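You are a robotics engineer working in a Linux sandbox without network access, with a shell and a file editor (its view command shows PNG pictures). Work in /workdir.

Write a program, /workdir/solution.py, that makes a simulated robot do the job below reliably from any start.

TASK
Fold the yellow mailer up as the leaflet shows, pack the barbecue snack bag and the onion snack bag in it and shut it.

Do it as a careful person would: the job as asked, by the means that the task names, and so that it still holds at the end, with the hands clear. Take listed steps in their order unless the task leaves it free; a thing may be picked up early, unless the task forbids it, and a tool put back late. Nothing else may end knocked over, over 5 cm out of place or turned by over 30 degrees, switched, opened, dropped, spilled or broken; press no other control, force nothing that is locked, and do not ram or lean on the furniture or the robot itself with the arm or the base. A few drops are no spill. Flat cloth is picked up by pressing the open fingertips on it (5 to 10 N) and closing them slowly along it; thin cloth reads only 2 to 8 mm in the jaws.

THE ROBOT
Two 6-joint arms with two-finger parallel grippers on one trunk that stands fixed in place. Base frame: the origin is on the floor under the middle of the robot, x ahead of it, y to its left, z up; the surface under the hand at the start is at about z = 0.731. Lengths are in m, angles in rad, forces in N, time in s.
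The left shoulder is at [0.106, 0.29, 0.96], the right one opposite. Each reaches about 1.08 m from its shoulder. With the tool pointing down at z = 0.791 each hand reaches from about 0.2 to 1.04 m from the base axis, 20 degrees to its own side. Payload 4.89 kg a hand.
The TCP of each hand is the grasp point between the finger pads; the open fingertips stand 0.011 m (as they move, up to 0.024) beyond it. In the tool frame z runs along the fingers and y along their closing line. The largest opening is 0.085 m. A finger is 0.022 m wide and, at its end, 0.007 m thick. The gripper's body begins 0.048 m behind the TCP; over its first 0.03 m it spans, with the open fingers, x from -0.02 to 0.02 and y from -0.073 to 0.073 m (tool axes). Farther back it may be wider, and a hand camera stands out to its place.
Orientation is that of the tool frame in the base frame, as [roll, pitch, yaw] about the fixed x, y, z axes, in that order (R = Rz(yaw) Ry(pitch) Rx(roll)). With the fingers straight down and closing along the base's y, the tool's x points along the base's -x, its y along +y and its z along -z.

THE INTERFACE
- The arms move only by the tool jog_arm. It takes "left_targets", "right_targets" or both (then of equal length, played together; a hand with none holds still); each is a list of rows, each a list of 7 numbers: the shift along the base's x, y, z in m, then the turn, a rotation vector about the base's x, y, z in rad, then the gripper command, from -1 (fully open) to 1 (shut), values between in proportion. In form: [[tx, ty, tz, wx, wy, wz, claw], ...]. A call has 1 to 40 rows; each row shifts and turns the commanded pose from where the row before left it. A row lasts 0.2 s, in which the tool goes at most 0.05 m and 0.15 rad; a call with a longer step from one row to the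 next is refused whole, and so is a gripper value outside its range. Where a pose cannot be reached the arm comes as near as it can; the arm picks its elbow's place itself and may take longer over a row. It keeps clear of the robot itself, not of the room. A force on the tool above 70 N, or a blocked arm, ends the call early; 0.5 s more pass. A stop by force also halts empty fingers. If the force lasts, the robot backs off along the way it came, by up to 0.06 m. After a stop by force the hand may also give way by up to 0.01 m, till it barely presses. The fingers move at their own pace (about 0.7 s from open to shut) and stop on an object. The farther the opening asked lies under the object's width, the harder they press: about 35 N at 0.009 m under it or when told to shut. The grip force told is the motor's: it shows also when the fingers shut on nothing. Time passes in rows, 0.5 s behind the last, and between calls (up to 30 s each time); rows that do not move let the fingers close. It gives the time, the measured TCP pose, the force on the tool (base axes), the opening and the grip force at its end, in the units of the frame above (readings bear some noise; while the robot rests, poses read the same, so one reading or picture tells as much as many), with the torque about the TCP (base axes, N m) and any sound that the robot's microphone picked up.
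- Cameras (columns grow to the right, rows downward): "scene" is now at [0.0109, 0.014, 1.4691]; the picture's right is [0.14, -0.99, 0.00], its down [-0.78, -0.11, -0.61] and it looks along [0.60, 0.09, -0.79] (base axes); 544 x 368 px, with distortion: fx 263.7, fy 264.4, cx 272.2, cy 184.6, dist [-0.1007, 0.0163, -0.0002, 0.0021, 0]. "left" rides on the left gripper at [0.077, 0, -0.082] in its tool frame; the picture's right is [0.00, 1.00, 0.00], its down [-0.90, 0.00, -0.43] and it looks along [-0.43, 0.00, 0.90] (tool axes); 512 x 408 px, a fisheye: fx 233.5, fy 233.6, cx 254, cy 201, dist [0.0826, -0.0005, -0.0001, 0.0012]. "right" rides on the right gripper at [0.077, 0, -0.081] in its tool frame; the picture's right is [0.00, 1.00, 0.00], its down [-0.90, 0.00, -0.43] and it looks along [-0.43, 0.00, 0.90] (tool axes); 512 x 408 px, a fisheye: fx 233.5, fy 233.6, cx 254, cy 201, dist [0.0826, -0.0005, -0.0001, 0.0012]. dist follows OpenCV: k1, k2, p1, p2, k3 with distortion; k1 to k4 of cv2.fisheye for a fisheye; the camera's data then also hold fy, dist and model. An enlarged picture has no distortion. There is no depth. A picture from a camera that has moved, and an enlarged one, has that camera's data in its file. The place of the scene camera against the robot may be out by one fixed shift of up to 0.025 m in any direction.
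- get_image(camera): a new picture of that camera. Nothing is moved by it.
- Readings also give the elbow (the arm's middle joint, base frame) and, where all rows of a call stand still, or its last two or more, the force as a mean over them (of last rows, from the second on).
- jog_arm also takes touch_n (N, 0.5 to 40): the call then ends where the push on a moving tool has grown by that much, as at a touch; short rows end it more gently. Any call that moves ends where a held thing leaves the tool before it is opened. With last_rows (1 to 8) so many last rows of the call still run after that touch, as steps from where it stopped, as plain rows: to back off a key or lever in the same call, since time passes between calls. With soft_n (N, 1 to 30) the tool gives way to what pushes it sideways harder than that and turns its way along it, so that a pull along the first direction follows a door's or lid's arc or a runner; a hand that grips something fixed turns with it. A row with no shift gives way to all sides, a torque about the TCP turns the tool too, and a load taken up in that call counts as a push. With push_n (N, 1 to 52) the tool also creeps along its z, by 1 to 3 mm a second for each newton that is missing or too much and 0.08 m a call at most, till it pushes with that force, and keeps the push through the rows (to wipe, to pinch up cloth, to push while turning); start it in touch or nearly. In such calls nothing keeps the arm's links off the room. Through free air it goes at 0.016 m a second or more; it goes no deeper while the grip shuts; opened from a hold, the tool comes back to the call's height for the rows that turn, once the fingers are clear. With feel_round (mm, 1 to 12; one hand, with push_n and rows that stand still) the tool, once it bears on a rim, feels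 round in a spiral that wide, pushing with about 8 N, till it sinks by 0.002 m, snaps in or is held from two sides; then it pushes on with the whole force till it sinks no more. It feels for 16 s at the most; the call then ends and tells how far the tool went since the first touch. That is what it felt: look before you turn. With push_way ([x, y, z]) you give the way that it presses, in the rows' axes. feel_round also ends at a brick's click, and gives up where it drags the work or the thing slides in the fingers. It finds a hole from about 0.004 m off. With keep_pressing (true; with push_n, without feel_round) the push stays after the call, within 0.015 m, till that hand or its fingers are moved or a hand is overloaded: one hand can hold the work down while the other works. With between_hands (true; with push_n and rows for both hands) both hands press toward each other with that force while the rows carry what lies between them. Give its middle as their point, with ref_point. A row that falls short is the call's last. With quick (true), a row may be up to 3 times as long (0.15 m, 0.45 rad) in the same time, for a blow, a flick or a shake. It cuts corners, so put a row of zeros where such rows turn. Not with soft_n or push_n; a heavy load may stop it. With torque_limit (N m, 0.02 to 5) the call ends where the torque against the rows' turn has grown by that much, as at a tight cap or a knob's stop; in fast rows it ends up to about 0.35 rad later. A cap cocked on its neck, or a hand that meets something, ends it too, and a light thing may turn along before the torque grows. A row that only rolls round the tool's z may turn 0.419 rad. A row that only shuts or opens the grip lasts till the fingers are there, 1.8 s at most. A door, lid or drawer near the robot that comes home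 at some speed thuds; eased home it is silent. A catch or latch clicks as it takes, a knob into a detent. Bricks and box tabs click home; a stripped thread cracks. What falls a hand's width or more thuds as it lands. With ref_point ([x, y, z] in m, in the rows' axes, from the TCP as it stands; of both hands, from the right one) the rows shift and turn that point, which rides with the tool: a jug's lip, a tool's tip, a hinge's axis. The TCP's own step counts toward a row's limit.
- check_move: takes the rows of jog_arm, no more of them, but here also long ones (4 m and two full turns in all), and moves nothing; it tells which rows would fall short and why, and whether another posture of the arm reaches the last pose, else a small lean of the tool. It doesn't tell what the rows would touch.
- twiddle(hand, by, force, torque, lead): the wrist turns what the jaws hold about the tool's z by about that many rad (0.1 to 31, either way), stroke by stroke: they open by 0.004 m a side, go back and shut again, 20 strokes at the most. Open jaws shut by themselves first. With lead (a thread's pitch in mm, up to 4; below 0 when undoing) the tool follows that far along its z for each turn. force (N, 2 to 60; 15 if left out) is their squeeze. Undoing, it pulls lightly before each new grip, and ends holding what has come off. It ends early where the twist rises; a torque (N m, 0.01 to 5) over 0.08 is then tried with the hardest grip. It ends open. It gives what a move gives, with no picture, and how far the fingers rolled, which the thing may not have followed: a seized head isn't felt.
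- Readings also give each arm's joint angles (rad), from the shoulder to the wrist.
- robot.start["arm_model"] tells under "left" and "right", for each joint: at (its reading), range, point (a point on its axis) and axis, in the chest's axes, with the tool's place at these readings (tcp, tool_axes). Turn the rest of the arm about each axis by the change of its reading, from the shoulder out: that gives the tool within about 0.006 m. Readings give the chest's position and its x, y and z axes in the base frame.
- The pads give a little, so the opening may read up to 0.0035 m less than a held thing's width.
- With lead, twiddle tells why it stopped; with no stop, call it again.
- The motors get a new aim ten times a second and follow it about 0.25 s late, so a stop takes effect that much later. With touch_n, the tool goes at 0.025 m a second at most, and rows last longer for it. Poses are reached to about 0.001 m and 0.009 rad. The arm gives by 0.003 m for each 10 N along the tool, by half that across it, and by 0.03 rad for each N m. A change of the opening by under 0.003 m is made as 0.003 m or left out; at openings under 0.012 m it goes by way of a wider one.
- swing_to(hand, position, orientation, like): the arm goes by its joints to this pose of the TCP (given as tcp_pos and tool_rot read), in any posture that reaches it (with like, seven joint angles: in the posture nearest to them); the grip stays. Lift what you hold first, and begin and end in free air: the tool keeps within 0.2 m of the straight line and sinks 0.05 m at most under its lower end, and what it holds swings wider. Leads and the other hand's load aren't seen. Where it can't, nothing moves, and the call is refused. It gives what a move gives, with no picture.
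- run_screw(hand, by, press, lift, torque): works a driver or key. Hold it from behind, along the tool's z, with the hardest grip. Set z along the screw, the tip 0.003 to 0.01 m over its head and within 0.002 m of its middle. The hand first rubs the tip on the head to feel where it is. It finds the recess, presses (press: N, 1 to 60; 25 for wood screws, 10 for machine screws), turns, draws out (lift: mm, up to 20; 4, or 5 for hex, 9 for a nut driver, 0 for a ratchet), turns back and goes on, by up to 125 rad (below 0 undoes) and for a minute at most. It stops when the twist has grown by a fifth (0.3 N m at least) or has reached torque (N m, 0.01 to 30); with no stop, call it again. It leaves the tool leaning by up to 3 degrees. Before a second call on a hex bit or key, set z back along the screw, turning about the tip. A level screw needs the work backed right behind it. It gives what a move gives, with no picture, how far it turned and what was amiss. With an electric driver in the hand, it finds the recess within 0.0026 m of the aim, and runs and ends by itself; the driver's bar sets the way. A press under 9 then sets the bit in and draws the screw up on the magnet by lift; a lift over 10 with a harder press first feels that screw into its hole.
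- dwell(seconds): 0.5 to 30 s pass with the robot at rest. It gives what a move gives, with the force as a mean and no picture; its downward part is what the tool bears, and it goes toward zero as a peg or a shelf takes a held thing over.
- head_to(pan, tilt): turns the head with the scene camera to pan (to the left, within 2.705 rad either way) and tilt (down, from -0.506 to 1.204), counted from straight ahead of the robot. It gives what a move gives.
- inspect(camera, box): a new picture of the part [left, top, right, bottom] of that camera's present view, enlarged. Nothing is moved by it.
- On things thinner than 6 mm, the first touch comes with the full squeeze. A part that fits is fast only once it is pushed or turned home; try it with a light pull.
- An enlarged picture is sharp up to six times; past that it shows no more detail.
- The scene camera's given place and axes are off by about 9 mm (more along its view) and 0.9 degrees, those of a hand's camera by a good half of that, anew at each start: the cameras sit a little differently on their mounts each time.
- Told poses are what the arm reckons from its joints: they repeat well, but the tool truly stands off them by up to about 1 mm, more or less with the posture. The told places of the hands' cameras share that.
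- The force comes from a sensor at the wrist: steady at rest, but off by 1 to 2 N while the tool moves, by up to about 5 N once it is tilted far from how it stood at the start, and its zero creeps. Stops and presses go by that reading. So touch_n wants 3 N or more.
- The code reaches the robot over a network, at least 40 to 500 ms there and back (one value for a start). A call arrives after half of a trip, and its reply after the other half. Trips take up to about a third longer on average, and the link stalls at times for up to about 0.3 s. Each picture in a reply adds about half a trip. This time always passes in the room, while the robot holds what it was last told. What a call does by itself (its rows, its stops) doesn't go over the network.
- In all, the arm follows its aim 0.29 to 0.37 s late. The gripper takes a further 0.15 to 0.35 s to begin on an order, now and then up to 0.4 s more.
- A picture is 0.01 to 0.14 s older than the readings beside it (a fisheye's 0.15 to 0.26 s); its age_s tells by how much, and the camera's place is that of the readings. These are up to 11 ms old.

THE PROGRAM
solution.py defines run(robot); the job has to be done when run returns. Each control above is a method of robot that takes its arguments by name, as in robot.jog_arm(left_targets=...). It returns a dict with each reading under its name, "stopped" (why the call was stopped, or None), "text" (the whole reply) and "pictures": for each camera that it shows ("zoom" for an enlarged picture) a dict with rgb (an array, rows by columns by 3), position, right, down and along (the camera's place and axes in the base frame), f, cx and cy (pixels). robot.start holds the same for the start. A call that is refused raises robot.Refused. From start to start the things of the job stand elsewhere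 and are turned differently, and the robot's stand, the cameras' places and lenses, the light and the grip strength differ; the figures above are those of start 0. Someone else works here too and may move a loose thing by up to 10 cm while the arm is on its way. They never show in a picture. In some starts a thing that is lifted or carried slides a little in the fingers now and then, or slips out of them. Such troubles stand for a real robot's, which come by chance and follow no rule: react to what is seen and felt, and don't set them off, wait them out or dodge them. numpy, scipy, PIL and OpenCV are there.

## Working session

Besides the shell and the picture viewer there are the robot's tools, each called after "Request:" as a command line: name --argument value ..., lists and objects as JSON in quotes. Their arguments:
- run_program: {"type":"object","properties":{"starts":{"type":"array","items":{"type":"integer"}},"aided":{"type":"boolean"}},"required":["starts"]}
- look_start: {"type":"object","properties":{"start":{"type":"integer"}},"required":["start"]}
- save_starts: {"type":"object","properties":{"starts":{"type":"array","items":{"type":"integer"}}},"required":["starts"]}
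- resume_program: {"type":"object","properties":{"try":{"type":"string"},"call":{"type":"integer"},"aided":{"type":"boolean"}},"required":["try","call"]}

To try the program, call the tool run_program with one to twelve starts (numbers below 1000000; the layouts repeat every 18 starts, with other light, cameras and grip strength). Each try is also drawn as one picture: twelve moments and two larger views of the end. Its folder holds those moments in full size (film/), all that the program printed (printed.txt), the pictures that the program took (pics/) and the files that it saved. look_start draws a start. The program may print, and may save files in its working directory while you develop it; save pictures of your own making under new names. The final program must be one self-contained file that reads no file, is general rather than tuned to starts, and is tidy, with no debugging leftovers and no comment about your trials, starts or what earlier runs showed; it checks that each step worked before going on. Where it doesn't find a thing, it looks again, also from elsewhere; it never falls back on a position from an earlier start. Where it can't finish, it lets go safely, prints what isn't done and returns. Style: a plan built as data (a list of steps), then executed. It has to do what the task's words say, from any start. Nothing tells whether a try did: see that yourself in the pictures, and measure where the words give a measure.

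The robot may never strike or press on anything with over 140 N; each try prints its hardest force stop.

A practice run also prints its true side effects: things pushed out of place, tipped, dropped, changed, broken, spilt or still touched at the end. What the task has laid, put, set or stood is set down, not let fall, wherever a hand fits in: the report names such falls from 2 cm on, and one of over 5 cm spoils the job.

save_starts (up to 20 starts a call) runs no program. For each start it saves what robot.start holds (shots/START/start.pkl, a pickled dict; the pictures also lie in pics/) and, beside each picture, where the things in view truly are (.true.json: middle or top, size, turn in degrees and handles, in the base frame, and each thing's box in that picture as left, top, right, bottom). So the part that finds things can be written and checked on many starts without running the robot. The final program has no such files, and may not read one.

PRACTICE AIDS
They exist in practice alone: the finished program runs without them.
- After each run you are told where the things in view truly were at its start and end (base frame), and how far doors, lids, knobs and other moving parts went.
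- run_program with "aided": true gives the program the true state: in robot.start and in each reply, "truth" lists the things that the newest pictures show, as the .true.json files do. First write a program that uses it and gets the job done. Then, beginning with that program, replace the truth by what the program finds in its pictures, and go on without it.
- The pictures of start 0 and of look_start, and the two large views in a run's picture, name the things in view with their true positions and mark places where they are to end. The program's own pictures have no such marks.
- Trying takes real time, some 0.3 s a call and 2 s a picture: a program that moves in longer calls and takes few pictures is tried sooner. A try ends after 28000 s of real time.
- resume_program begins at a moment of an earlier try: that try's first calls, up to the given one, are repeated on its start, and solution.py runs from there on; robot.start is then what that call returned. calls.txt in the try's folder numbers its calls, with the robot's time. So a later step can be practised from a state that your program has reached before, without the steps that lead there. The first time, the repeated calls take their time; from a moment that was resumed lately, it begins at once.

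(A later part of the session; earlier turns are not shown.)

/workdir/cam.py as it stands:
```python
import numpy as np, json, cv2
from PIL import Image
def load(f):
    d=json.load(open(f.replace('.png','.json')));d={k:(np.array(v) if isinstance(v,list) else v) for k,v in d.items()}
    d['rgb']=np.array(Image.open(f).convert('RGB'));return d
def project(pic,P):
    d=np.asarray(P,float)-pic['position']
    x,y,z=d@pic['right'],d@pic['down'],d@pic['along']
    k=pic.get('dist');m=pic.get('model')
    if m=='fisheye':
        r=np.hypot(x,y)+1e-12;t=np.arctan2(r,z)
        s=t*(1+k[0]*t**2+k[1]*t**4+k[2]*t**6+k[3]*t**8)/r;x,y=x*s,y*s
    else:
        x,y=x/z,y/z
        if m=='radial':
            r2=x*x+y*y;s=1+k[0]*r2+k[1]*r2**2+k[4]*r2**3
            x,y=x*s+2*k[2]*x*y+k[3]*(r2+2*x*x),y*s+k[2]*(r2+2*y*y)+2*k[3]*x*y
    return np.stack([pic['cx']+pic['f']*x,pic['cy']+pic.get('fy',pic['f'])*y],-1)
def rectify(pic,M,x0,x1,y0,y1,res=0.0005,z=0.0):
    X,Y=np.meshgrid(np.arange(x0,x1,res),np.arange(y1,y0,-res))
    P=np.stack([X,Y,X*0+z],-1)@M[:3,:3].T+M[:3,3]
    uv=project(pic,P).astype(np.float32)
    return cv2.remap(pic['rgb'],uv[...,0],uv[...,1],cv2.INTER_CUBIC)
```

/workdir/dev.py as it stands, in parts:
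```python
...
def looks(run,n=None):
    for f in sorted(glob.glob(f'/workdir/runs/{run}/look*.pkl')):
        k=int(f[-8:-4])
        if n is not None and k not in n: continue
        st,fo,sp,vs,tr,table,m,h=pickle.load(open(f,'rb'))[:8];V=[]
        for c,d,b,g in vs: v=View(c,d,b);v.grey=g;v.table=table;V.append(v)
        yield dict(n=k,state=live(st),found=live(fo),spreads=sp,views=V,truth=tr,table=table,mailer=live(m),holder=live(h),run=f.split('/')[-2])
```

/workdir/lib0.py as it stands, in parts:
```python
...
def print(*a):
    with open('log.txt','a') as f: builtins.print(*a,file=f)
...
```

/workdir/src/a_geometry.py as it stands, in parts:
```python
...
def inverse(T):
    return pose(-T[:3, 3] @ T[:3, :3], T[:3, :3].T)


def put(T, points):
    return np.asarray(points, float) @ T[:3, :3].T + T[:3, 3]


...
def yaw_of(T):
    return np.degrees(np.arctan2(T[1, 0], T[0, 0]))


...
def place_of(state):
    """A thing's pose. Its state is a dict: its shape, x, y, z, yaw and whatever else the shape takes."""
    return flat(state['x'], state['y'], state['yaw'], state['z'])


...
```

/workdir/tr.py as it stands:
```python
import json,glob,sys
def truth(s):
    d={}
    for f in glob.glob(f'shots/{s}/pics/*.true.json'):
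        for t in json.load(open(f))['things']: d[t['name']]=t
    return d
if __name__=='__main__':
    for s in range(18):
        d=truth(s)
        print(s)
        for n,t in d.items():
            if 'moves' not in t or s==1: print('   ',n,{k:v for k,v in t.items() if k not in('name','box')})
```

```bash
cd /workdir && cat src/a_geometry.py
```

```text
"""Folds the yellow mailer, packs the two snack bags in it and shuts it.

Lengths are in metres and angles in degrees. The mailer's frame has its origin under the middle of its
bottom, x to its right and y toward its lid; the table's frame has x along its front edge and y inward.
"""
import re
from collections import namedtuple
from contextlib import suppress
from functools import lru_cache, partial
from itertools import chain, product
from operator import itemgetter

import cv2
import numpy as np
from scipy.spatial.transform import Rotation

HANDS = ('left', 'right')
SIDE = {-1: 'left', 1: 'right'}


class Trouble(Exception):
    """A step did not go as planned."""


# ---------------------------------------------------------------- geometry

def unit(v):
    v = np.asarray(v, float)
    return v / (np.linalg.norm(v, axis=-1, keepdims=True) + 1e-12)


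def pose(p, R=np.eye(3)):
    T = np.eye(4)
    T[:3, :3], T[:3, 3] = R, p
    return T


def inverse(T):
    return pose(-T[:3, 3] @ T[:3, :3], T[:3, :3].T)


def put(T, points):
    return np.asarray(points, float) @ T[:3, :3].T + T[:3, 3]


def turned(axis, angle):
    return cv2.Rodrigues(unit(axis) * np.radians(angle))[0]


def about(point, axis, angle):
    R = turned(axis, angle)
    return pose(point - R @ point, R)


def flat(x, y, yaw=0.0, z=0.0):
    return pose([x, y, z], turned([0, 0, 1], yaw))


def yaw_of(T):
    return np.degrees(np.arctan2(T[1, 0], T[0, 0]))


def difference(A, B):
    """The shift and the rotation vector that lead from pose A to pose B."""
    return B[:3, 3] - A[:3, 3], Rotation.from_matrix(B[:3, :3] @ A[:3, :3].T).as_rotvec()


def blend(A, B, part):
    shift, turn = difference(A, B)
    return pose(A[:3, 3] + shift * part, cv2.Rodrigues(turn * part)[0] @ A[:3, :3])


def between(keys, step):
    """Rows from key row to key row, their first column at most step apart."""
    rows = [np.array(keys[0], float)]
    for a, b in zip(keys, keys[1:]):
        rows += list(np.linspace(a, b, max(1, int(np.ceil(abs(b[0] - a[0]) / step))) + 1)[1:])
    return rows


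def raised(T, height):
    return pose([0, 0, height]) @ T


def backed(T, way):
    return T @ pose([0, 0, -way])


# ---------------------------------------------------------------- the mailer

Panel = namedtuple('Panel', 'parent out crease outline')
CARD = 0.002


def die_cut():
    """The blank's panels: what each hangs on, its way outward, its crease's place and its outline."""
    def panel(parent, out, crease, outline, sx=1, sy=1):
        return Panel(parent, np.array([*out, 0.0]), crease / 1000, np.array(outline) * [sx, sy] / 1000)

    def box(x0, x1, y0, y1):
        return [(x0, y0), (x1, y0), (x1, y1), (x0, y1)]

    def arc(x, y, radius, start, end):
        return [(x + radius * np.cos(a), y + radius * np.sin(a)) for a in np.radians(np.linspace(start, end, 5))]

    ear = [(83.4, 126), (110, 124), (134.5, 109.5), (134.5, 63), (130, 58), (83.4, 57.5)]
    wing = [(77.5, 129), (90, 131), (105, 139), (122, 153), (140, 175), (140, 210), (77.5, 231)]
    inner = [(162.6, -53.5), (232.5, -50.5), (232.5, 50.5), (162.6, 53.5)]
    flap = [(-73, 238), (73, 238)] + arc(53, 284, 20, 0, 90) + arc(-53, 284, 20, 90, 180)
    panels = {'bottom': panel(None, (0, 0), 0, box(-85.8, 85.8, -56, 56)),
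              'front': panel('bottom', (0, -1), 56, box(-83.4, 83.4, -56, -128)[:3] + arc(0, -128, 10, 0, 180) + [(-83.4, -128)]),
              'back': panel('bottom', (0, 1), 56, box(-83.4, 83.4, 56, 128)),
              'lid': panel('back', (0, 1), 128, box(-77.5, 77.5, 128, 238)),
              'flap': panel('lid', (0, 1), 238, flap)}
    for s, side in SIDE.items():
        panels[side + ' front ear'] = panel('front', (s, 0), 83.4, ear, s, -1)
        panels[side + ' back ear'] = panel('back', (s, 0), 83.4, ear, s)
        panels[side + ' outer'] = panel('bottom', (s, 0), 85.8, box(85.8, 157.8, -56, 56), s)
        panels[side + ' top'] = panel(side + ' outer', (s, 0), 157.8, box(157.8, 162.6, -54, 54), s)
        panels[side + ' inner'] = panel(side + ' top', (s, 0), 162.6, inner, s)
        panels[side + ' wing'] = panel('lid', (s, 0), 77.5, wing, s)
    return panels


PANELS = die_cut()


def panel_pose(name, angles):
    """Where the flat panel goes in the mailer's frame at these crease angles."""
    panel = PANELS[name]
    if panel.parent is None:
        return np.eye(4)
    T = panel_pose(panel.parent, angles)
    if not angles.get(name):
        return T
    return T @ about(panel.out * panel.crease + [0, 0, CARD / 2], [panel.out[1], -panel.out[0], 0], angles[name])


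def riders(name):
    """The panel and all that hang on it."""
    return [name] + [rider for other, panel in PANELS.items() if panel.parent == name for rider in riders(other)]


@lru_cache(None)
def panel_rim(name):
    """Points all round the flat panel, and which of them lie on a cut edge."""
    outline = PANELS[name].outline
    rim = np.vstack([np.linspace(a, b, int(np.linalg.norm(b - a) / 0.004) + 1, endpoint=False)
                     for a, b in zip(outline, np.roll(outline, -1, 0))])
    creased = [abs(rim @ panel.out[:2] - panel.crease) < 0.004 for other, panel in PANELS.items() if name in (other, panel.parent)]
    return np.c_[rim, np.full(len(rim), CARD / 2)], ~np.any(creased, 0)


def place_of(state):
    """A thing's pose. Its state is a dict: its shape, x, y, z, yaw and whatever else the shape takes."""
    return flat(state['x'], state['y'], state['yaw'], state['z'])


def mailer_shape(state):
    """A shape gives, for each flat part, its pose, its outline and its thickness."""
    M = place_of(state)
    return {name: (M @ panel_pose(name, state), panel.outline, CARD) for name, panel in PANELS.items()}


# ---------------------------------------------------------------- the bags and their holder

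FLAVOURS = ('barbecue', 'onion')
BAG = (0.064, 0.026, 0.098)
PLATE = (0.09, 0.124, 0.018)
POCKET = (0.075, 0.037, 0.048)
POCKET_Y = 0.033


def rectangle(width, height):
    return np.array([(-1, -1), (1, -1), (1, 1), (-1, 1)]) * [width / 2, height / 2]


def block(name, T, size):
    """The top and the sides of a block that stands at T."""
    faces = {name: (T @ pose([0, 0, size[2]]), rectangle(*size[:2]), 0)}
    for i in range(4):
        side = flat(0, 0, 90 * i) @ pose([0, size[1 - i % 2] / 2, size[2] / 2], turned([1, 0, 0], 90))
        faces[f'{name} {i}'] = (T @ side, rectangle(size[i % 2], size[2]), 0)
    return faces


def pillow(name, T):
    """Slices through a bag whose middle is at T and whose faces look along z."""
    return {f'{name} {level}': (T @ pose([0, 0, level * BAG[1] / 2]), rectangle(BAG[0], BAG[2]) * (1 - 0.55 * level ** 2), 0)
            for level in (-0.9, -0.6, -0.3, 0, 0.3, 0.6, 0.9)}


def pocket_pose(state, s):
    """The upright frame of the bag in pocket s, leaning as the bag does."""
    return place_of(state) @ flat(0, s * POCKET_Y) @ about([0, 0, 0.033], [1, 0, 0], state.get(('lean', s), 0))


def holder_shape(state):
    H = place_of(state)
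    faces = block('plate', H, PLATE)
    for s in (-1, 1):
        faces.update(block(f'pocket {s}', H @ flat(0, s * POCKET_Y), POCKET))
    for s in state['filled']:
        faces.update(pillow(f'bag {s}', pocket_pose(state, s) @ pose([0, 0, PLATE[2] + BAG[2] / 2], turned([1, 0, 0], 90))))
    return faces


def lying_bag_shape(state):
    return pillow('bag', raised(place_of(state), BAG[1] / 2))


# ---------------------------------------------------------------- hands and arms

def axes(z, x):
    z = unit(z)
    x = unit(x - z * (z @ x))
    return np.column_stack([x, np.cross(z, x), z])


def tool(lean_x=0, lean_y=0, camera=-90):
    """Tool axes with the wrist leaning toward +x and +y, and the camera on the given bearing."""
    lean_x, lean_y, camera = np.radians([lean_x, lean_y, camera])
    return axes([-np.tan(lean_x), -np.tan(lean_y), -1], [np.cos(camera), np.sin(camera), 0])


def tip_length(width):
    """How far the fingertips stand beyond the TCP at this opening."""
    return np.sqrt(0.0575 ** 2 - (width / 2 - 0.0057) ** 2) - 0.0335


def finger(point, R, width=0.0, side=0):
    """The TCP pose with one fingertip (side 0: the middle of both) at the point."""
    return pose(point - R @ [0, side * (width / 2 + 0.0037), tip_length(width)], R)


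def half_finger(direction, R, side):
    return abs(direction @ R[:, 0]) * 0.011 + abs(direction @ R[:, 1]) * (0.0037 if side else 0.0075)


def against(P, u, v, R, width=0.0, side=0):
    """The TCP pose with the fingertip on the outer face of the panel placed at P."""
    normal = -P[:3, 2]
    return finger(put(P, [u, v, 0]) + normal * half_finger(normal, R, side), R, width, side)


def under(P, u, v, out, R, depth):
    """The TCP pose with the shut fingers depth beyond the edge point (u, v), under the panel placed at P."""
    normal, along = -P[:3, 2], R[:, 2]
    if along @ normal <= 0:
        return against(P, u - out[0] * depth, v - out[1] * depth, R)
    away = unit(np.cross(np.cross(P[:3, :2] @ out, normal), along))
    away *= np.sign(away @ normal)
    return finger(put(P, [u, v, 0]) + along * depth + away * half_finger(away, R, 0), R)


def handed(T, s):
    """A tool pose meant for the mailer's right side, for side s."""
    return T if s > 0 else np.diag([-1.0, 1, 1, 1]) @ T @ np.diag([1.0, -1, 1, 1])


def arm_posture(hand, poses):
    """For each tool pose, the six joint angles and the arm's course from the shoulder to the gripper."""
    mirror = np.array([1, -1 if hand == 'left' else 1, 1])
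    x, z, tcp = (poses[:, :3, i] * mirror for i in (0, 2, 3))
    base, up, upper, fore = np.array([0.06, -0.42, 0.96]), np.array([0, 0, 1.0]), 0.425, 0.392

    def dot(a, b):
        return (a * b).sum(-1, keepdims=True)

    wrist = tcp - 0.242 * z
    dx, dy = (wrist - base)[:, :1], (wrist - base)[:, 1:2]
    pan = np.arctan2(dy, dx) - np.arcsin(np.minimum(1, 0.134 / np.hypot(dx, dy)))
    ahead = np.hstack([np.cos(pan), np.sin(pan), 0 * pan])
    across = np.cross(up, ahead)
    pitch = np.arctan2(-dot(z, ahead), -dot(z, up))
    link = np.cos(pitch) * ahead - np.sin(pitch) * up
    knuckle = wrist - 0.1 * link
    far, high = dot(knuckle - base, ahead), dot(knuckle - base, up)
    bend = np.arccos(np.clip((far ** 2 + high ** 2 - upper ** 2 - fore ** 2) / (2 * upper * fore), -1, 1))
    lift = np.arctan2(far, high) - np.arctan2(fore * np.sin(bend), upper + fore * np.cos(bend))
    elbow = base + upper * (np.sin(lift) * ahead + np.cos(lift) * up)
    joints = [pan, lift, bend, lift + bend - pitch, np.arccos(np.clip(dot(z, across), -1, 1)),
              np.arctan2(dot(np.cross(x, link), z), -dot(link, x))]
    course = [base + 0.138 * across, elbow + 0.138 * across, elbow + 0.007 * across,
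              knuckle - 0.127 * across, knuckle, wrist, tcp - 0.1 * z]
    return np.hstack(joints), np.stack(course, 1) * mirror


def joint_room(hand, poses):
    """About how far each tool pose lies inside the arm's reach."""
    joints, course = arm_posture(hand, poses)
    low, high = np.array([-2.9, -1.6, -9, -1.1, 0.2, -3.0]), np.array([2.9, 1.9, 2.8, 4.7, 2.92, 3.0])
    stretch = np.linalg.norm(course[:, 4] - course[:, 0], axis=1)
    return np.minimum(0.2 * np.minimum(joints - low, high - joints).min(1), 0.812 - stretch)


def within_reach(hand, T):
    """The tool pose, drawn level toward the middle of the arm's range as far as need be."""
    for _ in range(40):
        if joint_room(hand, T[None])[0] < 0.012:
            T = pose(0.01 * unit([0.5, 0.3 if hand == 'left' else -0.3, T[2, 3]] - T[:3, 3])) @ T
    return T


def detour(hand, A, B):
    """The full turn, if any, that takes the wrist round the other way from A to B, to keep it off its stop."""
    rolls = arm_posture(hand, np.array([blend(A, B, part) for part in np.linspace(0, 1, 7)]))[0][:, 5]
    return np.round(np.diff(rolls) / (2 * np.pi)).sum() * (360 if hand == 'right' else -360)


def hand_balls(poses, width):
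    """For each tool pose, balls (x, y, z, radius) that cover the gripper."""
    tip = tip_length(width)
    balls = [(0, 0, -0.085, 0.047), (0.055, 0, -0.095, 0.025), (0.083, 0, -0.094, 0.027), (-0.045, 0, -0.098, 0.028)]
    for s in (-1, 1):
        balls += [(0, s * (width / 2 + out), tip - back, radius) for out, back, radius in
                  ((0.004, 0.012, 0.012), (0.004, 0.027, 0.013), (0.015, 0.046, 0.022))]
        balls.append((0, s * (0.034 + width / 5), -0.055, 0.024))
    balls = np.array(balls)
    placed = np.c_[balls[:, :3], np.ones(len(balls))] @ poses.transpose(0, 2, 1)
    placed[..., 3] = balls[:, 3]
    return placed


def arm_balls(hand, poses):
    """For each tool pose, balls that cover the arm up to its gripper."""
    radii, counts = (0.075, 0.075, 0.068, 0.055, 0.058, 0.058, 0.045), (8, 2, 8, 3, 2, 4)
    course = np.dstack([arm_posture(hand, poses)[1], np.tile(radii, (len(poses), 1))])
    return np.hstack([np.linspace(course[:, i], course[:, i + 1], n, endpoint=False, axis=1) for i, n in enumerate(counts)])


def body_balls(hand, poses, width=0.04):
    return np.hstack([arm_balls(hand, poses), hand_balls(poses, width)])


def gaps(these, those):
    """For each pose, the least gap between two sets of balls."""
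    apart = np.linalg.norm(these[:, :, None, :3] - those[:, None, :, :3], axis=-1)
    return (apart - these[:, :, None, 3] - those[:, None, :, 3]).min((1, 2))


def trunk_room(balls):
    """How far an arm keeps from the robot's crossbeam, its camera mast and its own shoulder."""
    x, y, z, radius = np.moveaxis(balls[:, 8:], -1, 0)
    beam, mast = np.hypot(np.maximum(x - 0.173, 0), np.maximum(z - 0.806, 0)), np.hypot(x + 0.09, y) - 0.033
    return min((np.minimum(beam, mast) - radius).min(), gaps(balls[:, :7], balls[:, 18:]).min() - 0.012)
```

```bash
cd /workdir && cat > t13.py <<'E'
exec(open('dev.py').read())
for L in looks(sys.argv[1]):
    I=inverse(L['table']);m=L['found'] or L['state']
    M=I@place_of(m);v=L['views'][0];b=v.balls
    nb=len(b)//2
    out=[]
    for k in (0,1):
        hb=b[k*nb:(k+1)*nb];tip=(hb[27+4,:3]+hb[27+8,:3])/2; cam=hb[29,:3]-hb[27,:3]
        out+=[(1000*put(I,tip)).round(),(1000*put(inverse(place_of(m)),tip))[:2].round(),round(np.degrees(np.arctan2(*(cam@place_of(m)[:3,:3])[1::-1]))),tip[:2].round(3)]
    print(L['n'],(1000*M[:2,3]).round(),round(yaw_of(M)),*out)
E
python3 t13.py 074_start36
```

```text
27 [  1. 149.] 61 [-13. -13.  62.] [-148.  -66.] -180 [0.358 0.264] [131. 245.  62.] [147. -66.] -180 [0.626 0.139]
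41 [-33. 114.] 27 [-333.   80.  259.] [-282.  105.] -118 [0.426 0.589] [371.  80. 259.] [ 345. -214.] -116 [ 0.48  -0.112]
43 [-33. 114.] 27 [-193.  111.   62.] [-144.   69.] -90 [0.468 0.452] [ 65. 242.  63.] [146.  70.] -90 [0.618 0.205]
50 [-27.  82.] 6 [-332.   81.  258.] [-303.   31.] -97 [0.427 0.588] [372.  79. 259.] [396. -45.] -95 [ 0.479 -0.113]
52 [-27.  82.] 6 [-166.    2.   63.] [-147.  -65.] 180 [0.361 0.417] [111. 167.  63.] [147.  70.] -90 [0.546 0.153]
63 [-28.  86.] 4 [-332.   79.  258.] [-304.   15.] -96 [0.425 0.588] [370.  79. 258.] [396. -36.] -94 [ 0.479 -0.111]
65 [-28.  86.] 4 [-166.    6.   61.] [-144.  -70.] -90 [0.365 0.417] [111. 165.  61.] [145.  69.] -91 [0.545 0.153]
74 [-28.  86.] 4 [-327.   79.  257.] [-299.   14.] -95 [0.425 0.583] [369.  81. 258.] [396. -34.] -93 [ 0.481 -0.111]
76 [-28.  86.] 4 [-167.    6.   61.] [-145.  -70.] -90 [0.364 0.418] [111. 167.  61.] [145.  70.] -90 [0.547 0.153]
85 [-28.  86.] 4 [-326.   80.  258.] [-298.   15.] -95 [0.426 0.582] [370.  80. 258.] [397. -35.] -93 [ 0.479 -0.112]
87 [-28.  86.] 4 [-167.    7.   61.] [-145.  -69.] -90 [0.365 0.418] [111. 166.  62.] [145.  70.] -90 [0.546 0.153]
96 [-33.  94.] 1 [-331.   78.  257.] [-299.  -12.] -92 [0.424 0.587] [369.  79. 258.] [402. -19.] -90 [ 0.479 -0.111]
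98 [-33.  94.] 1 [-96. 159.  52.] [-63.  66.] 180 [0.522 0.359] [370.  79. 258.] [402. -19.] -90 [ 0.479 -0.111]
103 [-33.  94.] 1 [-78. 159.  17.] [-45.  66.] -180 [0.524 0.341] [ 22. -60.  50.] [  53. -154.] 5 [0.313 0.224]
114 [-34.  95.] 1 [-159.  160.  154.] [-123.   68.] 179 [0.519 0.421] [ 54. -35. 143.] [  85. -133.] 4 [0.341 0.195]
```

```bash
cd /workdir && ls old runs | head -120; grep -l "push_n" runs/*/solution.py | head -20
```

```text
old:
a1.py
a2.py
close.py
d1.py
d2.py
d2_old.py
d3.py
e1.py
e2.py
e3.py
e4.py
e5.py
e6.py
e7.py
g.py
g2.py
g3.py
g4.py
g5.py
lib0.py
src_053
t1.py
t2.py
t3.py
t4.py
x_drops.py
x_regrip.py

runs:
002_start4
003_start17
004_start17
005_start17
006_start17
007_start17
008_start17
009_start17
010_start17
011_start13
012_start13
013_start13
014_start13
015_start13
016_start13
017_start13
018_start13
019_start13
020_start13
021_start13
022_start13
023_start13
024_start13
025_start13
026_start13
027_start13
028_start13
029_start31
029_start49
030_start31
031_start13
032_start13
033_start13
034_start13
035_start13
036_start13
037_start13
038_start13
039_start13
040_start13
041_start13
042_start13
042_start4
043_start0
043_start1
043_start10
043_start14
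043_start2
043_start3
043_start5
043_start6
044_start10
044_start14
045_start13
046_start0
046_start10
046_start14
046_start17
046_start3
046_start8
047_start0
048_start0
049_start0
049_start3
050_start18
050_start21
050_start25
050_start27
050_start29
050_start30
051_start30
052_start30
053_start28
053_start39
055_start39
056_start39
057_start39
058_start39
059_start39
060_start39
061_start39
062_start39
063_start39
065_start113
065_start117
065_start28
065_start33
065_start34
065_start38
066_start38
runs/003_start17/solution.py
runs/004_start17/solution.py
runs/005_start17/solution.py
runs/006_start17/solution.py
runs/007_start17/solution.py
runs/008_start17/solution.py
runs/009_start17/solution.py
runs/010_start17/solution.py
runs/011_start13/solution.py
runs/012_start13/solution.py
runs/013_start13/solution.py
runs/014_start13/solution.py
runs/015_start13/solution.py
runs/016_start13/solution.py
runs/017_start13/solution.py
runs/018_start13/solution.py
runs/019_start13/solution.py
runs/020_start13/solution.py
runs/021_start13/solution.py
runs/022_start13/solution.py
```

```bash
cd /workdir && for r in 003 004 005 006 007 008; do echo == $r; cut -c1-200 runs/${r}_*/printed.txt | head -24; done; sed -n '/def run/,$p' runs/003_start17/solution.py | head -40
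```

```text
== 003
<class 'list'>
   > ["left joints allow a turn about the tool's z of: [2.967, -2.967]"]
1.2224674224853516 dict_keys(['stopped', 'text', 'clock', 'left_tcp_pos', 'left_tool_rot', 'left_force', 'left_moment', 'left_width', 'left_gripper_force', 'left_joint angles', 'left_elbow', 'right_tc
left_tcp_pos: [0.656, 0.2221, 0.9733]
left_tool_rot: [3.136, -0.444, 3.108]
left_force: [0.7, 0.7, 0.6]
left_moment: [-0.11, 0.05, 0.06]
left_width: 0.0851
left_gripper_force: 0.1
left_joint angles: [0.096, 0.602, 0.0, 1.162, 1.321, 1.55, 0.058]
left_elbow: [0.2991, 0.3898, 1.31]
right_tcp_pos: [0.6038, -0.1963, 1.0464]
right_tool_rot: [-3.141, -0.002, 3.142]
right_force: [-0.9, -0.2, -0.4]
right_moment: [0.01, -0.1, -0.01]
right_width: 0.0851
right_gripper_force: 0.0
right_joint angles: [0.161, 0.215, 0.0, 1.58, 1.792, 1.571, 0.161]
right_elbow: [0.148, -0.3989, 1.3751]
left joints allow a turn about the tool's z of: [2.967, -2.967]
chest position: [0.0001, -0.0002, 0.9601]
chest axes: [[1.0, -0.0002, -0.0001], [0.0002, 1.0, 0.0001], [0.0001, -0.0001, 1.0]]
head pan, tilt: [0.056, 0.925]
   > ["left joints allow a turn about the tool's z of: [2.967, -2.967]"]
== 004
== 005
== 006
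== 007
== 008
def run(robot):
    b=Bot(robot);M=b.mailer()
    print(type(robot.start['truth']))
    t=time.time()
    # camera straight down above the blank
    R=axes([0,-0.43,-0.9],[0,-1,0])
    r=b.move(left=M@pose(np.array([0,0.10,0.36])-R@[0.077,0,-0.082],R))
    print(time.time()-t,r.keys(),r['pictures'].keys(),r['text'])
    b.pic('left')
    R=axes([0,0.43,-0.9],[0,-1,0])
    r=b.move(left=M@pose(np.array([0,0.12,0.36])-R@[0.077,0,-0.082],R))
    b.pic('left')
    r=b.move(left=M@tip([0,0,0.02],[0,0,-1],[0,-1,0]),wl=0.0)
    b.st('left','above',M)
    b.pic('left')
    r=b.move(left=M@tip([0,0,-0.01],[0,0,-1],[0,-1,0]),touch_n=4,v=0.01)
    print(r['text']);b.st('left','touch',M)
    b.move(left=b.cmd['left'],hold=2);b.st('left','rest',M)
    b.move(left=pose([0,0,-0.001])@b.cmd['left'],hold=2);b.st('left','-1',M)
    b.move(left=pose([0,0,-0.001])@b.cmd['left'],hold=2);b.st('left','-2',M)
    b.move(left=b.cmd['left'],hold=2);b.st('left','rest',M)
    b.pic();b.ang()
    b.move(left=pose([0,0.03,0])@b.cmd['left'],v=0.05,hold=2);b.st('left','drag',M)
    b.pic();b.ang()
    print(time.time()-t)
```

```bash
cd /workdir && grep -v "joints allow" runs/003_start17/printed.txt | tail -12 | cut -c1-330; for r in 004 005 006; do echo == $r; sed -n '/^def run/,$p' runs/${r}_*/solution.py | head -30; cut -c1-220 runs/${r}_*/log.txt | head -24; done
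```

```text
chest axes: [[1.0, 0.0, 0.0], [0.0, 1.0, 0.0], [0.0, 0.0, 1.0]]
head pan, tilt: [0.056, 0.925]
stopped in row 12 (left hand): the force on the tool changed by as much as was asked; the commanded pose now lies on the row's line, as far along as the tool got
touch left [ 0.0001 -0.001   0.0258] F [0.2 0.  0.9] w 0.0 21.5
rest left [ 0.0001 -0.001   0.0258] F [ 0.3 -0.1  1. ] w 0.0 21.1
-1 left [ 0.0001 -0.001   0.0257] F [ 0.1 -0.6  3.2] w 0.0 20.3
-2 left [ 0.0001 -0.001   0.0257] F [-0.1 -1.3  5.7] w 0.0 20.4
rest left [ 0.0001 -0.001   0.0257] F [ 0.  -1.4  5.8] w 0.0 20.9
 t=17.4 [0.522, 0.227, 0.722] -92.0 0 {}
drag left [-0.0289 -0.0028  0.0256] F [ 2.7 -0.7  6.4] w 0.0 21.2
 t=20.0 [0.523, 0.247, 0.722] -93.0 0 {}
37.058412313461304
== 004
def run(robot):
    b=Bot(robot);M=b.mailer()
    zl=[0.5,-0.2,-0.85]
    L=lambda p:M@tip(p,zl,[0,1,0]) if 0 else M@tip(p,[0.5,0,-0.866],[-1,0,0])
    Rr=lambda p:M@tip(p,[0,0,-1],[0,-1,0])
    b.move(left=L([-0.06,0.03,0.05]),right=Rr([0.05,-0.148,0.02]),wl=0,wr=0)
    b.move(left=L([-0.06,0.03,0.012]))
    b.move(left=L([-0.06,0.03,-0.01]),touch_n=4,v=0.01)
    b.move(left=pose([0,0,-0.005])@b.cmd['left']);b.st('left','pin',M)
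    b.move(right=Rr([0.05,-0.148,-0.01]),touch_n=3,v=0.01);b.st('right','table',M)
    b.pic('right');b.ang();print(list(b.fresh))
    d=lambda v:pose(M[:3,:3]@np.array(v,float))
    b.move(right=d([0,0.02,0])@b.cmd['right'],touch_n=3,v=0.005);b.st('right','edge',M);b.ang()
    T0=b.cmd['right']
    for a in (0,4,10,20,30):
        t=np.radians(a)
        b.move(right=d([0,0.0008+0.072*(1-np.cos(t)),0.072*np.sin(t)])@T0,v=0.03);b.st('right',a,M);b.ang()
    b.pic('right')
    for a in (45,60):
        t=np.radians(a)
        b.move(right=d([0,0.072*(1-np.cos(t)),0.04])@T0,v=0.03);b.st('right',a,M);b.ang()
        b.move(right=d([0,-0.005,0.04])@T0,v=0.05);b.st('right','off',M);b.ang()
    Q=lambda p:M@tip(p,[-0.2,0.8,-0.6],[0,0,1])
    b.move(right=Q([0.04,-0.14,0.03]))
    b.pic();b.ang();print(list(b.fresh))
    b.pic('right')
    for a in (75,90,105,120,135):
        arc=[Q([0.04,-0.056-0.055*np.cos(t),0.055*np.sin(t)]) for t in np.radians(np.linspace(35,a-8,6))]
        b.move(right=arc,v=0.06,hold=2);b.st('right',a,M);b.ang()
        b.move(right=arc[::-1],v=0.08,hold=2);b.st('right','off',M);b.ang()
pin left [-0.073   0.0293  0.0275] F [ 1.  -2.7 14.3] w 0.0 20.9
table right [ 0.0504 -0.1476  0.023 ] F [ 0.3 -0.3  0.5] w 0.0 24.8
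 t=11.3 [0.522, 0.228, 0.722] -92.0 0 {}
['yellow mailer', 'barbecue snack bag', 'inside', 'onion snack bag', 'left outer wall', 'left back ear', 'front wall', 'right front ear', 'left wall top', 'back wall', 'left front ear', 'left inner wall', 'left lid wing'
edge right [ 0.0502 -0.1383  0.023 ] F [ 0.2 -0.7 -0.5] w 0.0 24.6
 t=14.9 [0.523, 0.228, 0.722] -92.0 0 {}
0 right [ 0.0501 -0.1376  0.023 ] F [ 0.2 -1.1 -0.4] w 0.0 24.8
 t=16.0 [0.523, 0.228, 0.722] -92.0 0 {}
4 right [ 0.0501 -0.1375  0.028 ] F [ 0.3 -0.2  0. ] w 0.0 25.0
 t=17.1 [0.523, 0.228, 0.722] -92.0 0 {}
10 right [ 0.0498 -0.1364  0.0349] F [-0.   0.1 -0.8] w 0.0 24.5
 t=18.5 [0.523, 0.228, 0.722] -92.0 0 {}
20 right [ 0.0497 -0.133   0.0473] F [ 0.3 -0.5 -0.7] w 0.0 25.0
 t=20.0 [0.523, 0.228, 0.722] -92.0 0 {}
30 right [ 0.0499 -0.1281  0.0586] F [ 0.4  0.  -0.7] w 0.0 25.4
 t=21.6 [0.523, 0.228, 0.722] -92.0 0 {}
45 right [ 0.0503 -0.1178  0.0622] F [-0.4 -0.4  0.2] w 0.0 24.6
 t=23.4 [0.523, 0.228, 0.722] -92.0 0 {}
off right [ 0.05   -0.1437  0.0626] F [ 0.4  0.3 -0.4] w 0.0 25.0
 t=24.9 [0.523, 0.228, 0.722] -92.0 0 {}
60 right [ 0.05   -0.1024  0.0627] F [ 0.3 -0.5 -0.1] w 0.0 25.0
 t=27.3 [0.523, 0.228, 0.722] -92.0 0 {}
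off right [ 0.0498 -0.1433  0.0627] F [ 0.5 -0.4  0.6] w 0.0 24.7
 t=29.2 [0.523, 0.228, 0.722] -92.0 0 {}
== 005
def run(robot):
    b=Bot(robot);M=b.mailer()
    d=lambda v:pose(M[:3,:3]@np.array(v,float))
    T0=b.cmd['right']
    for k in (1,2,3):
        b.move(right=d([0,0.001*k,0])@T0,hold=3);b.st('right',k,M);b.st('left',k,M);b.ang()
    for a in (2,5,10,20,30):
        t=np.radians(a)
        b.move(right=d([0,0.003+0.072*(1-np.cos(t)),0.072*np.sin(t)])@T0,v=0.03,hold=3);b.st('right',a,M);b.ang()
    b.pic('right')
    if b.truth['front wall']['now']<3:return
    for a in (45,60):
        t=np.radians(a)
        b.move(right=d([0,0.072*(1-np.cos(t)),0.035])@T0,v=0.03,hold=3);b.st('right',a,M);b.ang()
        b.move(right=d([0,-0.01,0.035])@T0,v=0.05,hold=3);b.st('right','off',M);b.ang()
    Q=lambda p:M@tip(p,[-0.3,0.75,-0.6],[0,0,-1])
    Q=lambda p:M@tip(p,[-0.3,0.75,-0.6],[1,0,0])
    b.move(right=Q([0.04,-0.14,0.03]))
    b.pic();b.ang();print(list(b.fresh))
    b.pic('right')
    for a in (75,90,105,120,135):
        arc=[Q([0.04,-0.056-0.055*np.cos(t),0.055*np.sin(t)]) for t in np.radians(np.linspace(25,a-5,6))]
        b.move(right=arc,v=0.06,hold=3);b.st('right',a,M);b.ang()
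        b.move(right=arc[::-1],v=0.08,hold=3);b.st('right','off',M);b.ang()
    b.note(robot.dwell(seconds=10));b.ang()
    b.pic();b.ang()
1 right [ 0.0509 -0.1386  0.023 ] F [ 0.6 -0.4 -0.2] w 0.0 24.7
1 left [-0.0719  0.0288  0.028 ] F [ 0.5 -0.4  0.7] w 0.0 21.4
 t=16.6 [0.523, 0.228, 0.722] -92.0 0 {}
2 right [ 0.0509 -0.1375  0.023 ] F [ 0.7 -0.6 -0.6] w 0.0 24.5
2 left [-0.0719  0.0288  0.028 ] F [ 0.3 -0.3  0.8] w 0.0 25.2
 t=18.4 [0.524, 0.228, 0.722] -92.0 0 {}
3 right [ 0.0511 -0.1366  0.0231] F [ 0.6 -0.6 -0.1] w 0.0 24.9
3 left [-0.0719  0.0288  0.0279] F [ 0.4 -0.6  1. ] w 0.0 24.9
 t=20.1 [0.525, 0.228, 0.722] -92.0 0 {}
2 right [ 0.0507 -0.1365  0.0251] F [ 1.  -0.1 -0.1] w 0.0 24.8
 t=21.8 [0.525, 0.228, 0.722] -92.0 0 {}
5 right [ 0.0508 -0.1367  0.029 ] F [ 0.3 -0.4 -0.1] w 0.0 24.5
 t=23.6 [0.525, 0.228, 0.722] -92.0 0 {}
10 right [ 0.0508 -0.1356  0.0357] F [ 0.5 -0.4 -0.4] w 0.0 25.1
 t=25.5 [0.525, 0.228, 0.722] -92.0 0 {}
20 right [ 0.0505 -0.133   0.0473] F [ 0.4  0.  -0.4] w 0.0 24.6
 t=27.7 [0.525, 0.228, 0.722] -92.0 0 {}
30 right [ 0.0508 -0.1268  0.0586] F [ 0.5 -0.5 -0.1] w 0.0 24.8
 t=29.8 [0.525, 0.228, 0.722] -92.0 0 {}
== 006
def run(robot):
    b=Bot(robot);M=b.mailer()
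    d=lambda v:pose(M[:3,:3]@np.array(v,float))
    T0=b.cmd['right'];b.move(left=pose([0,0,-0.006])@b.cmd['left'])
    for k in (1,2):
        b.move(right=d([0,0.001*k,0])@T0,hold=3);b.st('right',k,M);b.st('left',k,M);b.ang()
    for a in (2,5,10,20,30):
        t=np.radians(a)
        b.move(right=d([0,0.002+0.072*(1-np.cos(t)),0.072*np.sin(t)])@T0,v=0.03,hold=3);b.st('right',a,M);b.ang()
    b.pic('right')
    if b.truth['front wall']['now']<3:return
    for a in (45,60):
        t=np.radians(a)
        b.move(right=d([0,0.072*(1-np.cos(t)),0.035])@T0,v=0.03,hold=3);b.st('right',a,M);b.ang()
        b.move(right=d([0,-0.01,0.035])@T0,v=0.05,hold=3);b.st('right','off',M);b.ang()
    Q=lambda p:M@tip(p,[-0.3,0.75,-0.6],[0,0,-1])
    Q=lambda p:M@tip(p,[-0.3,0.75,-0.6],[1,0,0])
    b.move(right=Q([0.04,-0.14,0.03]))
    b.pic();b.ang();print(list(b.fresh))
    b.pic('right')
    for a in (75,90,105,120,135):
        arc=[Q([0.04,-0.056-0.055*np.cos(t),0.055*np.sin(t)]) for t in np.radians(np.linspace(25,a-5,6))]
        b.move(right=arc,v=0.06,hold=3);b.st('right',a,M);b.ang()
        b.move(right=arc[::-1],v=0.08,hold=3);b.st('right','off',M);b.ang()
    b.note(robot.dwell(seconds=10));b.ang()
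    b.pic();b.ang()
1 right [ 0.0511 -0.139   0.0232] F [ 0.5 -0.2 -0.3] w 0.0 24.9
1 left [-0.072   0.0288  0.0274] F [ 1.6 -3.6 16.9] w 0.0 20.3
 t=17.7 [0.523, 0.228, 0.722] -92.0 0 {}
2 right [ 0.0514 -0.1381  0.0232] F [ 0.7 -2.8 -0.4] w 0.0 20.7
2 left [-0.0721  0.0289  0.0274] F [ 1.7 -3.5 17. ] w 0.0 20.9
 t=19.5 [0.524, 0.228, 0.722] -92.0 0 {}
2 right [ 0.0515 -0.1378  0.025 ] F [ 0.1 -2.5 -0.3] w 0.0 21.6
 t=21.2 [0.524, 0.228, 0.722] -91.0 0 {'front wall': 1.5}
5 right [ 0.0511 -0.1382  0.0293] F [ 0.9 -0.3 -0.1] w 0.0 24.4
 t=23.0 [0.524, 0.228, 0.722] -91.0 0 {'front wall': 1.2}
10 right [ 0.0514 -0.1367  0.0355] F [-0.2 -0.3 -0.3] w 0.0 24.8
 t=24.9 [0.524, 0.228, 0.722] -91.0 0 {'front wall': 1.2}
20 right [ 0.0515 -0.1338  0.0474] F [ 0.3 -0.1  0. ] w 0.0 25.2
 t=27.1 [0.524, 0.228, 0.722] -91.0 0 {'front wall': 1.2}
30 right [ 0.0511 -0.1283  0.0588] F [ 0.4  0.3 -1. ] w 0.0 25.1
 t=29.2 [0.524, 0.228, 0.722] -91.0 0 {'front wall': 1.2}
```

```bash
cd /workdir && for r in 011_start13 013_start13 029_start31 042_start4 043_start0 044_start10 046_start0; do echo "== $r"; grep -n -A14 -E "^ *def (slide|drag|shift|slide_blank|push_blank|place_blank)[a-z_]*\(" runs/$r/solution.py | cut -c1-190 | head -24; done
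```

```text
== 011_start13
== 013_start13
== 029_start31
161:def shift(v): return pose(np.asarray(v,float))
162-def spot(E,x,y,psi): return E@pose([x,y,0],rot([0,0,1],psi))
163-def glide(A,B,step=10):
164-    """Mailer poses from A to B."""
165-    a=np.degrees(Rot.from_matrix(A[:3,:3].T@B[:3,:3]).as_rotvec()[2]);n=int(abs(a)/step)+1
166-    return [pose(A[:3,3]+(B[:3,3]-A[:3,3])*t,A[:3,:3]@rot([0,0,1],a*t)) for t in np.linspace(0,1,n+1)[1:]]
167-UP=lambda h:shift([0,0,h])
168-BACK=lambda d:shift([0,0,-d])
169-SIDE={1:'right',-1:'left'}
170-def go(b,h,path,w=None,**k):
171-    if w is not None:k['wl' if h=='left' else 'wr']=w
172-    return b.move(**{h:path},**k)
173-def now(b,n):
174-    n={'front':'front wall','back':'back wall','tuck':'tuck flap'}.get(n,n)
175-    for a,c in((' outer',' outer wall'),(' top',' wall top'),(' inner',' inner wall'),(' wing',' lid wing')):
== 042_start4
1109:def slide_blank(job, goal):
1110-    """Moves the flat blank toward the goal with a fingertip in each of two opposite inner corners."""
1111-    choices = []
1112-    for corner in rectangle(0.274, 0.117):
1113-        way = sliding_way(job, goal, corner)
1114-        if way is not None:
1115-            tips, rooms = {}, []
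1116-            for s, hand in SIDE.items():
1117-                options = [finger([*(s * corner + np.sign(s * corner) * half_finger(np.eye(3)[:2], R, 0)), 0], R)
1118-                           for R in (tool(0, 0, bearing) for bearing in (-90, 0, 90, 180))]
1119-                tips[hand] = max(options, key=lambda T: job.way_room(hand, way @ T))
1120-                rooms.append(job.way_room(hand, way @ tips[hand]))
1121-            choices.append((min(rooms) - 0.002 * abs(yaw_of(inverse(goal) @ way[-1])), way, tips))
1122-    _, way, tips = max(choices, key=lambda choice: choice[0])
1123-
--
1134:def drag_by_wall(job, goal):
1135-    """Moves the mailer to the goal by its front wall, first away from the holder if it needs room to turn."""
1136-    def grip(camera):
1137-        return front_grip(job.mailer['front'], -0.03, 0, camera)
1138-
1139-    def way(camera):
1140-        now = place_of(job.mailer)
1141-        least = min(0.012, job.card_room([now, goal]) - 0.001)
== 043_start0
1186:def slide_blank(job, goal):
1187-    """Moves the flat blank toward the goal with a fingertip in each of two opposite inner corners."""
1188-    choices = []
1189-    for corner in rectangle(0.274, 0.117):
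1190-        way = sliding_way(job, goal, corner)
1191-        if way is not None:
1192-            tips, rooms = {}, []
1193-            for s, hand in SIDE.items():
1194-                options = [finger([*(s * corner + np.sign(s * corner) * half_finger(np.eye(3)[:2], R, 0)), 0], R)
1195-                           for R in (tool(0, 0, bearing) for bearing in (-90, 0, 90, 180))]
1196-                tips[hand] = max(options, key=lambda T: job.way_room(hand, way @ T))
1197-                rooms.append(job.way_room(hand, way @ tips[hand]))
1198-            choices.append((min(rooms) - 0.002 * abs(yaw_of(inverse(goal) @ way[-1])), way, tips))
1199-    _, way, tips = max(choices, key=lambda choice: choice[0])
1200-
--
1211:def drag_by_wall(job, goal):
1212-    """Moves the mailer to the goal by its front wall, first away from the holder if it needs room to turn."""
1213-    def grip(camera):
1214-        return front_grip(job.mailer['front'], -0.03, 0, camera)
1215-
1216-    def way(camera):
1217-        now = place_of(job.mailer)
1218-        least = min(0.012, job.card_room([now, goal]) - 0.001)
== 044_start10
1186:def slide_blank(job, goal):
1187-    """Moves the flat blank toward the goal with a fingertip in each of two opposite inner corners."""
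1188-    choices = []
1189-    for corner in rectangle(0.274, 0.117):
1190-        way = sliding_way(job, goal, corner)
1191-        if way is not None:
1192-            tips, rooms = {}, []
1193-            for s, hand in SIDE.items():
1194-                options = [finger([*(s * corner + np.sign(s * corner) * half_finger(np.eye(3)[:2], R, 0)), 0], R)
1195-                           for R in (tool(0, 0, bearing) for bearing in (-90, 0, 90, 180))]
1196-                tips[hand] = max(options, key=lambda T: job.way_room(hand, way @ T))
1197-                rooms.append(job.way_room(hand, way @ tips[hand]))
1198-            choices.append((min(rooms) - 0.002 * abs(yaw_of(inverse(goal) @ way[-1])), way, tips))
1199-    _, way, tips = max(choices, key=lambda choice: choice[0])
1200-
--
1211:def drag_by_wall(job, goal):
1212-    """Moves the mailer to the goal by its front wall, first away from the holder if it needs room to turn."""
1213-    def grip(camera):
1214-        return front_grip(job.mailer['front'], -0.03, 0, camera)
1215-
1216-    def way(camera):
1217-        now = place_of(job.mailer)
1218-        least = min(0.012, job.card_room([now, goal]) - 0.001)
== 046_start0
1216:def slide_blank(job, goal):
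1217-    """Moves the flat blank toward the goal with a fingertip in each of two opposite inner corners."""
1218-    choices = []
1219-    for way, corner in sliding_ways(job, goal):
1220-        tips, rooms = {}, [job.card_room(way[1:]) - 0.008]
1221-        for s, hand in SIDE.items():
1222-            options = [finger([*(s * corner + np.sign(s * corner) * half_finger(np.eye(3)[:2], R, 0)), 0], R)
1223-                       for R in (tool(0, 0, bearing) for bearing in (-90, 0, 90, 180))]
1224-            room, tips[hand] = max(((job.way_room(hand, way @ T), T) for T in options), key=itemgetter(0))
1225-            rooms.append(room)
1226-        length = np.linalg.norm(np.diff(way[:, :3, 3], axis=0), axis=1).sum()
1227-        choices.append((min(rooms) - 0.02 * length - 0.002 * abs(yaw_of(inverse(goal) @ way[-1])), way, tips))
1228-    if not choices:
1229-        raise Trouble('the blank lies where it cannot be turned')
1230-    _, way, tips = max(choices, key=itemgetter(0))
--
1242:def drag_by_wall(job, goal):
1243-    """Moves the mailer to the goal by its front wall, first away from the holder if it needs room to turn."""
1244-    def grip(camera):
1245-        return front_grip(job.mailer['front'], -0.03, 0, camera)
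1246-
1247-    def way(camera):
1248-        now = place_of(job.mailer)
1249-        least = min(0.012, job.card_room([now, goal]) - 0.001)
```

```bash
cd /workdir && grep -n -i "drag\|slide" old/e*.py old/a*.py old/d1.py old/g*.py | cut -c1-220 | head -20; for r in 009 010 011 012 013; do echo == $r; grep -i -A1 "drag\|slid" runs/${r}_*/log.txt | cut -c1-160 | head -14; done
```

```text
old/e1.py:23:    b.move(left=pose([0,0.03,0])@b.cmd['left'],v=0.05,hold=2);b.st('left','drag',M)
== 009
== 010
== 011
== 012
== 013
```

```bash
cd /workdir && for r in 011 012 013; do echo == $r; sed -n '/^def run/,$p' runs/${r}_*/solution.py | head -16| cut -c1-200; cut -c1-160 runs/${r}_*/log.txt | head -14; done
```

```text
== 011
def run(robot):
    b=Bot(robot);rng=np.random.default_rng(0);out=[]
    for h in HANDS: print(arm(h,b.cmd[h])[0].round(3),b.last[h+'_joint angles'])
    b.move(left=pose([0.55,0.3,1.0],axes([0,0,-1],[-1,0,0])),right=pose([0.55,-0.3,1.0],axes([0,0,-1],[-1,0,0])),wl=0,wr=0)
    def row(A,B):return [*map(float,B[:3,3]-A[:3,3]),*map(float,Rot.from_matrix(B[:3,:3]@A[:3,:3].T).as_rotvec()),1]
    def rnd(mx,c=0,sp=np.pi):
        t=np.radians(rng.uniform(0,mx));a=c+rng.uniform(-sp,sp)
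        z=[np.sin(t)*np.cos(a),np.sin(t)*np.sin(a),-np.cos(t)]
        return rot(z,rng.uniform(-90,90))@axes(z,[-1,0,0])
    t=time.time()
    for i in range(120):
        h=HANDS[i%2];sg=1 if h=='left' else -1
        R=rnd(55,0,2);p=np.array([rng.uniform(0.25,0.45),sg*rng.uniform(-0.3,0.3),1.05])
        A=pose(p,R);B=pose(p-[0,0,0.5],R)
        o=HANDS[1-i%2];C=pose([0.1,-sg*0.35,0])@b.cmd[o]
        r=robot.check_move(**{h+'_targets':[row(b.cmd[h],A),row(A,B)],o+'_targets':[row(b.cmd[o],C),row(C,C)]})
[0.278 0.155 1.72  1.872 1.57  0.278] [0.278, 0.155, 0.0, 1.721, 1.873, 1.569, 0.279]
[-0.094  0.35   1.435  1.786  1.57  -0.094] [-0.094, 0.351, 0.0, 1.435, 1.785, 1.571, -0.094]
dict_keys(['stopped', 'text', 'left hand would fall short', 'truth', 'pictures']) left hand would fall short: row 2 (row 2: the arm would meet the robot's body;
dict_keys(['stopped', 'text', 'right hand would fall short', 'truth', 'pictures']) right hand would fall short: row 2 (row 2: the arm would meet the robot's bod
dict_keys(['stopped', 'text', 'every row is in reach', 'truth', 'pictures']) every row is in reach 0.5124111175537109
every row is in reach 20.208930015563965
every row is in reach 20.387980937957764
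every row is in reach 20.53815722465515
== 012
def run(robot):
    b=Bot(robot);rng=np.random.default_rng(0);out=[]
    b.move(left=pose([0.6,0.1,0.85],axes([0,0,-1],[-1,0,0])),right=pose([0.55,-0.3,1.0],axes([0,0,-1],[-1,0,0])),wl=0,wr=0)
    def row(A,B):return [*map(float,B[:3,3]-A[:3,3]),*map(float,Rot.from_matrix(B[:3,:3]@A[:3,:3].T).as_rotvec()),1]
    def rnd(mx,c=0,sp=np.pi):
        t=np.radians(rng.uniform(0,mx));a=c+rng.uniform(-sp,sp)
        z=[np.sin(t)*np.cos(a),np.sin(t)*np.sin(a),-np.cos(t)]
        return rot(z,rng.uniform(-100,100))@axes(z,[-1,0,0])
    for j in range(12):
        c=np.array([0.6,0.1,0.87]);Lp=pose(c,rnd(50,-np.pi/2,1.5));b.move(left=Lp)
        for i in range(15):
            a=rng.uniform(-0.9,0.9)
            R=rnd(50,np.pi/2,1.5);p=c+rng.uniform(-0.03,0.03,3)
            A=pose(p-0.3*np.array([np.sin(a),np.cos(a),0]),R);B=pose(p,R)
            r=robot.check_move(right_targets=[row(b.cmd['right'],A),row(A,B)])
            out.append((Lp,A,B,r['text']))
 left [-0.1698  0.0004  0.0238] F [0.6 1.6 2.1] w 0.0 16.8
 right [0.1701 0.0008 0.0243] F [0.  3.3 5.1] w 0.0 16.5
 t=58.5 [0.588, 0.048, 0.728] -105.0 0 {}
touch left [-0.0632  0.0312  0.0269] F [ 0.   0.7 -0.1] w 0.0 11.1
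pin left [-0.0633  0.0312  0.0265] F [ 0.4 -3.2 13.2] w 0.0 11.0
   > ["right hand out of reach, approached as far as the arm can: row 4 (row 4: the arm would meet the robot's body; short by 0.011 m and 0.0 rad)"]
== 013
def run(robot):
    b=Bot(robot);M=b.mailer();b.w={'left':0,'right':0}
    Q=lambda p:M@tip(p,[-0.3,0.42,-0.85],[1,0,0])
    b.move(right=[Q([0.06,-0.15,0.04]),Q([0.06,-0.15,-0.025]),Q([0.06,-0.127,-0.025])],v=0.08);b.st('right','under',M)
    b.pic('right');b.ang()
    for a in (20,40,60,75,90,105,120):
        arc=[Q([0.06,-0.135,-0.02]),Q([0.06,-0.126,-0.02]),Q([0.06,-0.118,0.005])]
        if a>20:
            arc+=[M@tip([0.06,-0.056-0.055*np.cos(t),0.055*np.sin(t)],[-0.3,0.42+0.25*t,-0.85+0.15*t],[1,0,0]) for t in np.radians(np.linspace(13,max(13,a-10),5))]
        if a>70:arc=arc[2:]
        b.move(right=arc,v=0.08,hold=3);b.st('right',a,M);b.ang()
        b.move(right=arc[::-1],v=0.08,hold=3);b.st('right','off',M);b.ang()
    b.note(robot.dwell(seconds=15));b.ang()
    b.pic();b.ang()
under right [ 0.0678 -0.1375 -0.0043] F [ 1.1 -3.3 -1.3] w 0.0 16.1
 t=69.8 [0.588, 0.048, 0.727] -104.0 0 {'front wall': 0.7}
20 right [ 0.068  -0.1287  0.0248] F [ 1.8 -3.7 -1.8] w 0.0 15.6
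 t=72.1 [0.592, 0.045, 0.727] -102.0 0 {'front wall': 20.2}
off right [ 0.0675 -0.145   0.0005] F [ 0.4 -0.4 -1.1] w 0.0 16.0
 t=74.3 [0.592, 0.045, 0.727] -102.0 0 {'front wall': 6.4}
40 right [ 0.0669 -0.1165  0.0459] F [ 0.  -1.6 -2.9] w 0.0 16.3
 t=77.4 [0.595, 0.044, 0.727] -100.0 0 {'front wall': 38.3}
off right [ 0.0677 -0.1449  0.0004] F [-0.1 -0.1 -0.9] w 0.0 16.3
 t=80.6 [0.595, 0.044, 0.727] -100.0 0 {'front wall': 16.6}
60 right [ 0.0672 -0.1065  0.0592] F [ 0.5 -1.4 -2.6] w 0.0 15.6
 t=83.8 [0.595, 0.044, 0.727] -100.0 0 {'front wall': 51.0}
off right [ 0.0677 -0.1447  0.0004] F [ 0.3 -0.2 -1. ] w 0.0 16.6
 t=86.9 [0.595, 0.044, 0.727] -100.0 0 {'front wall': 23.4}
```

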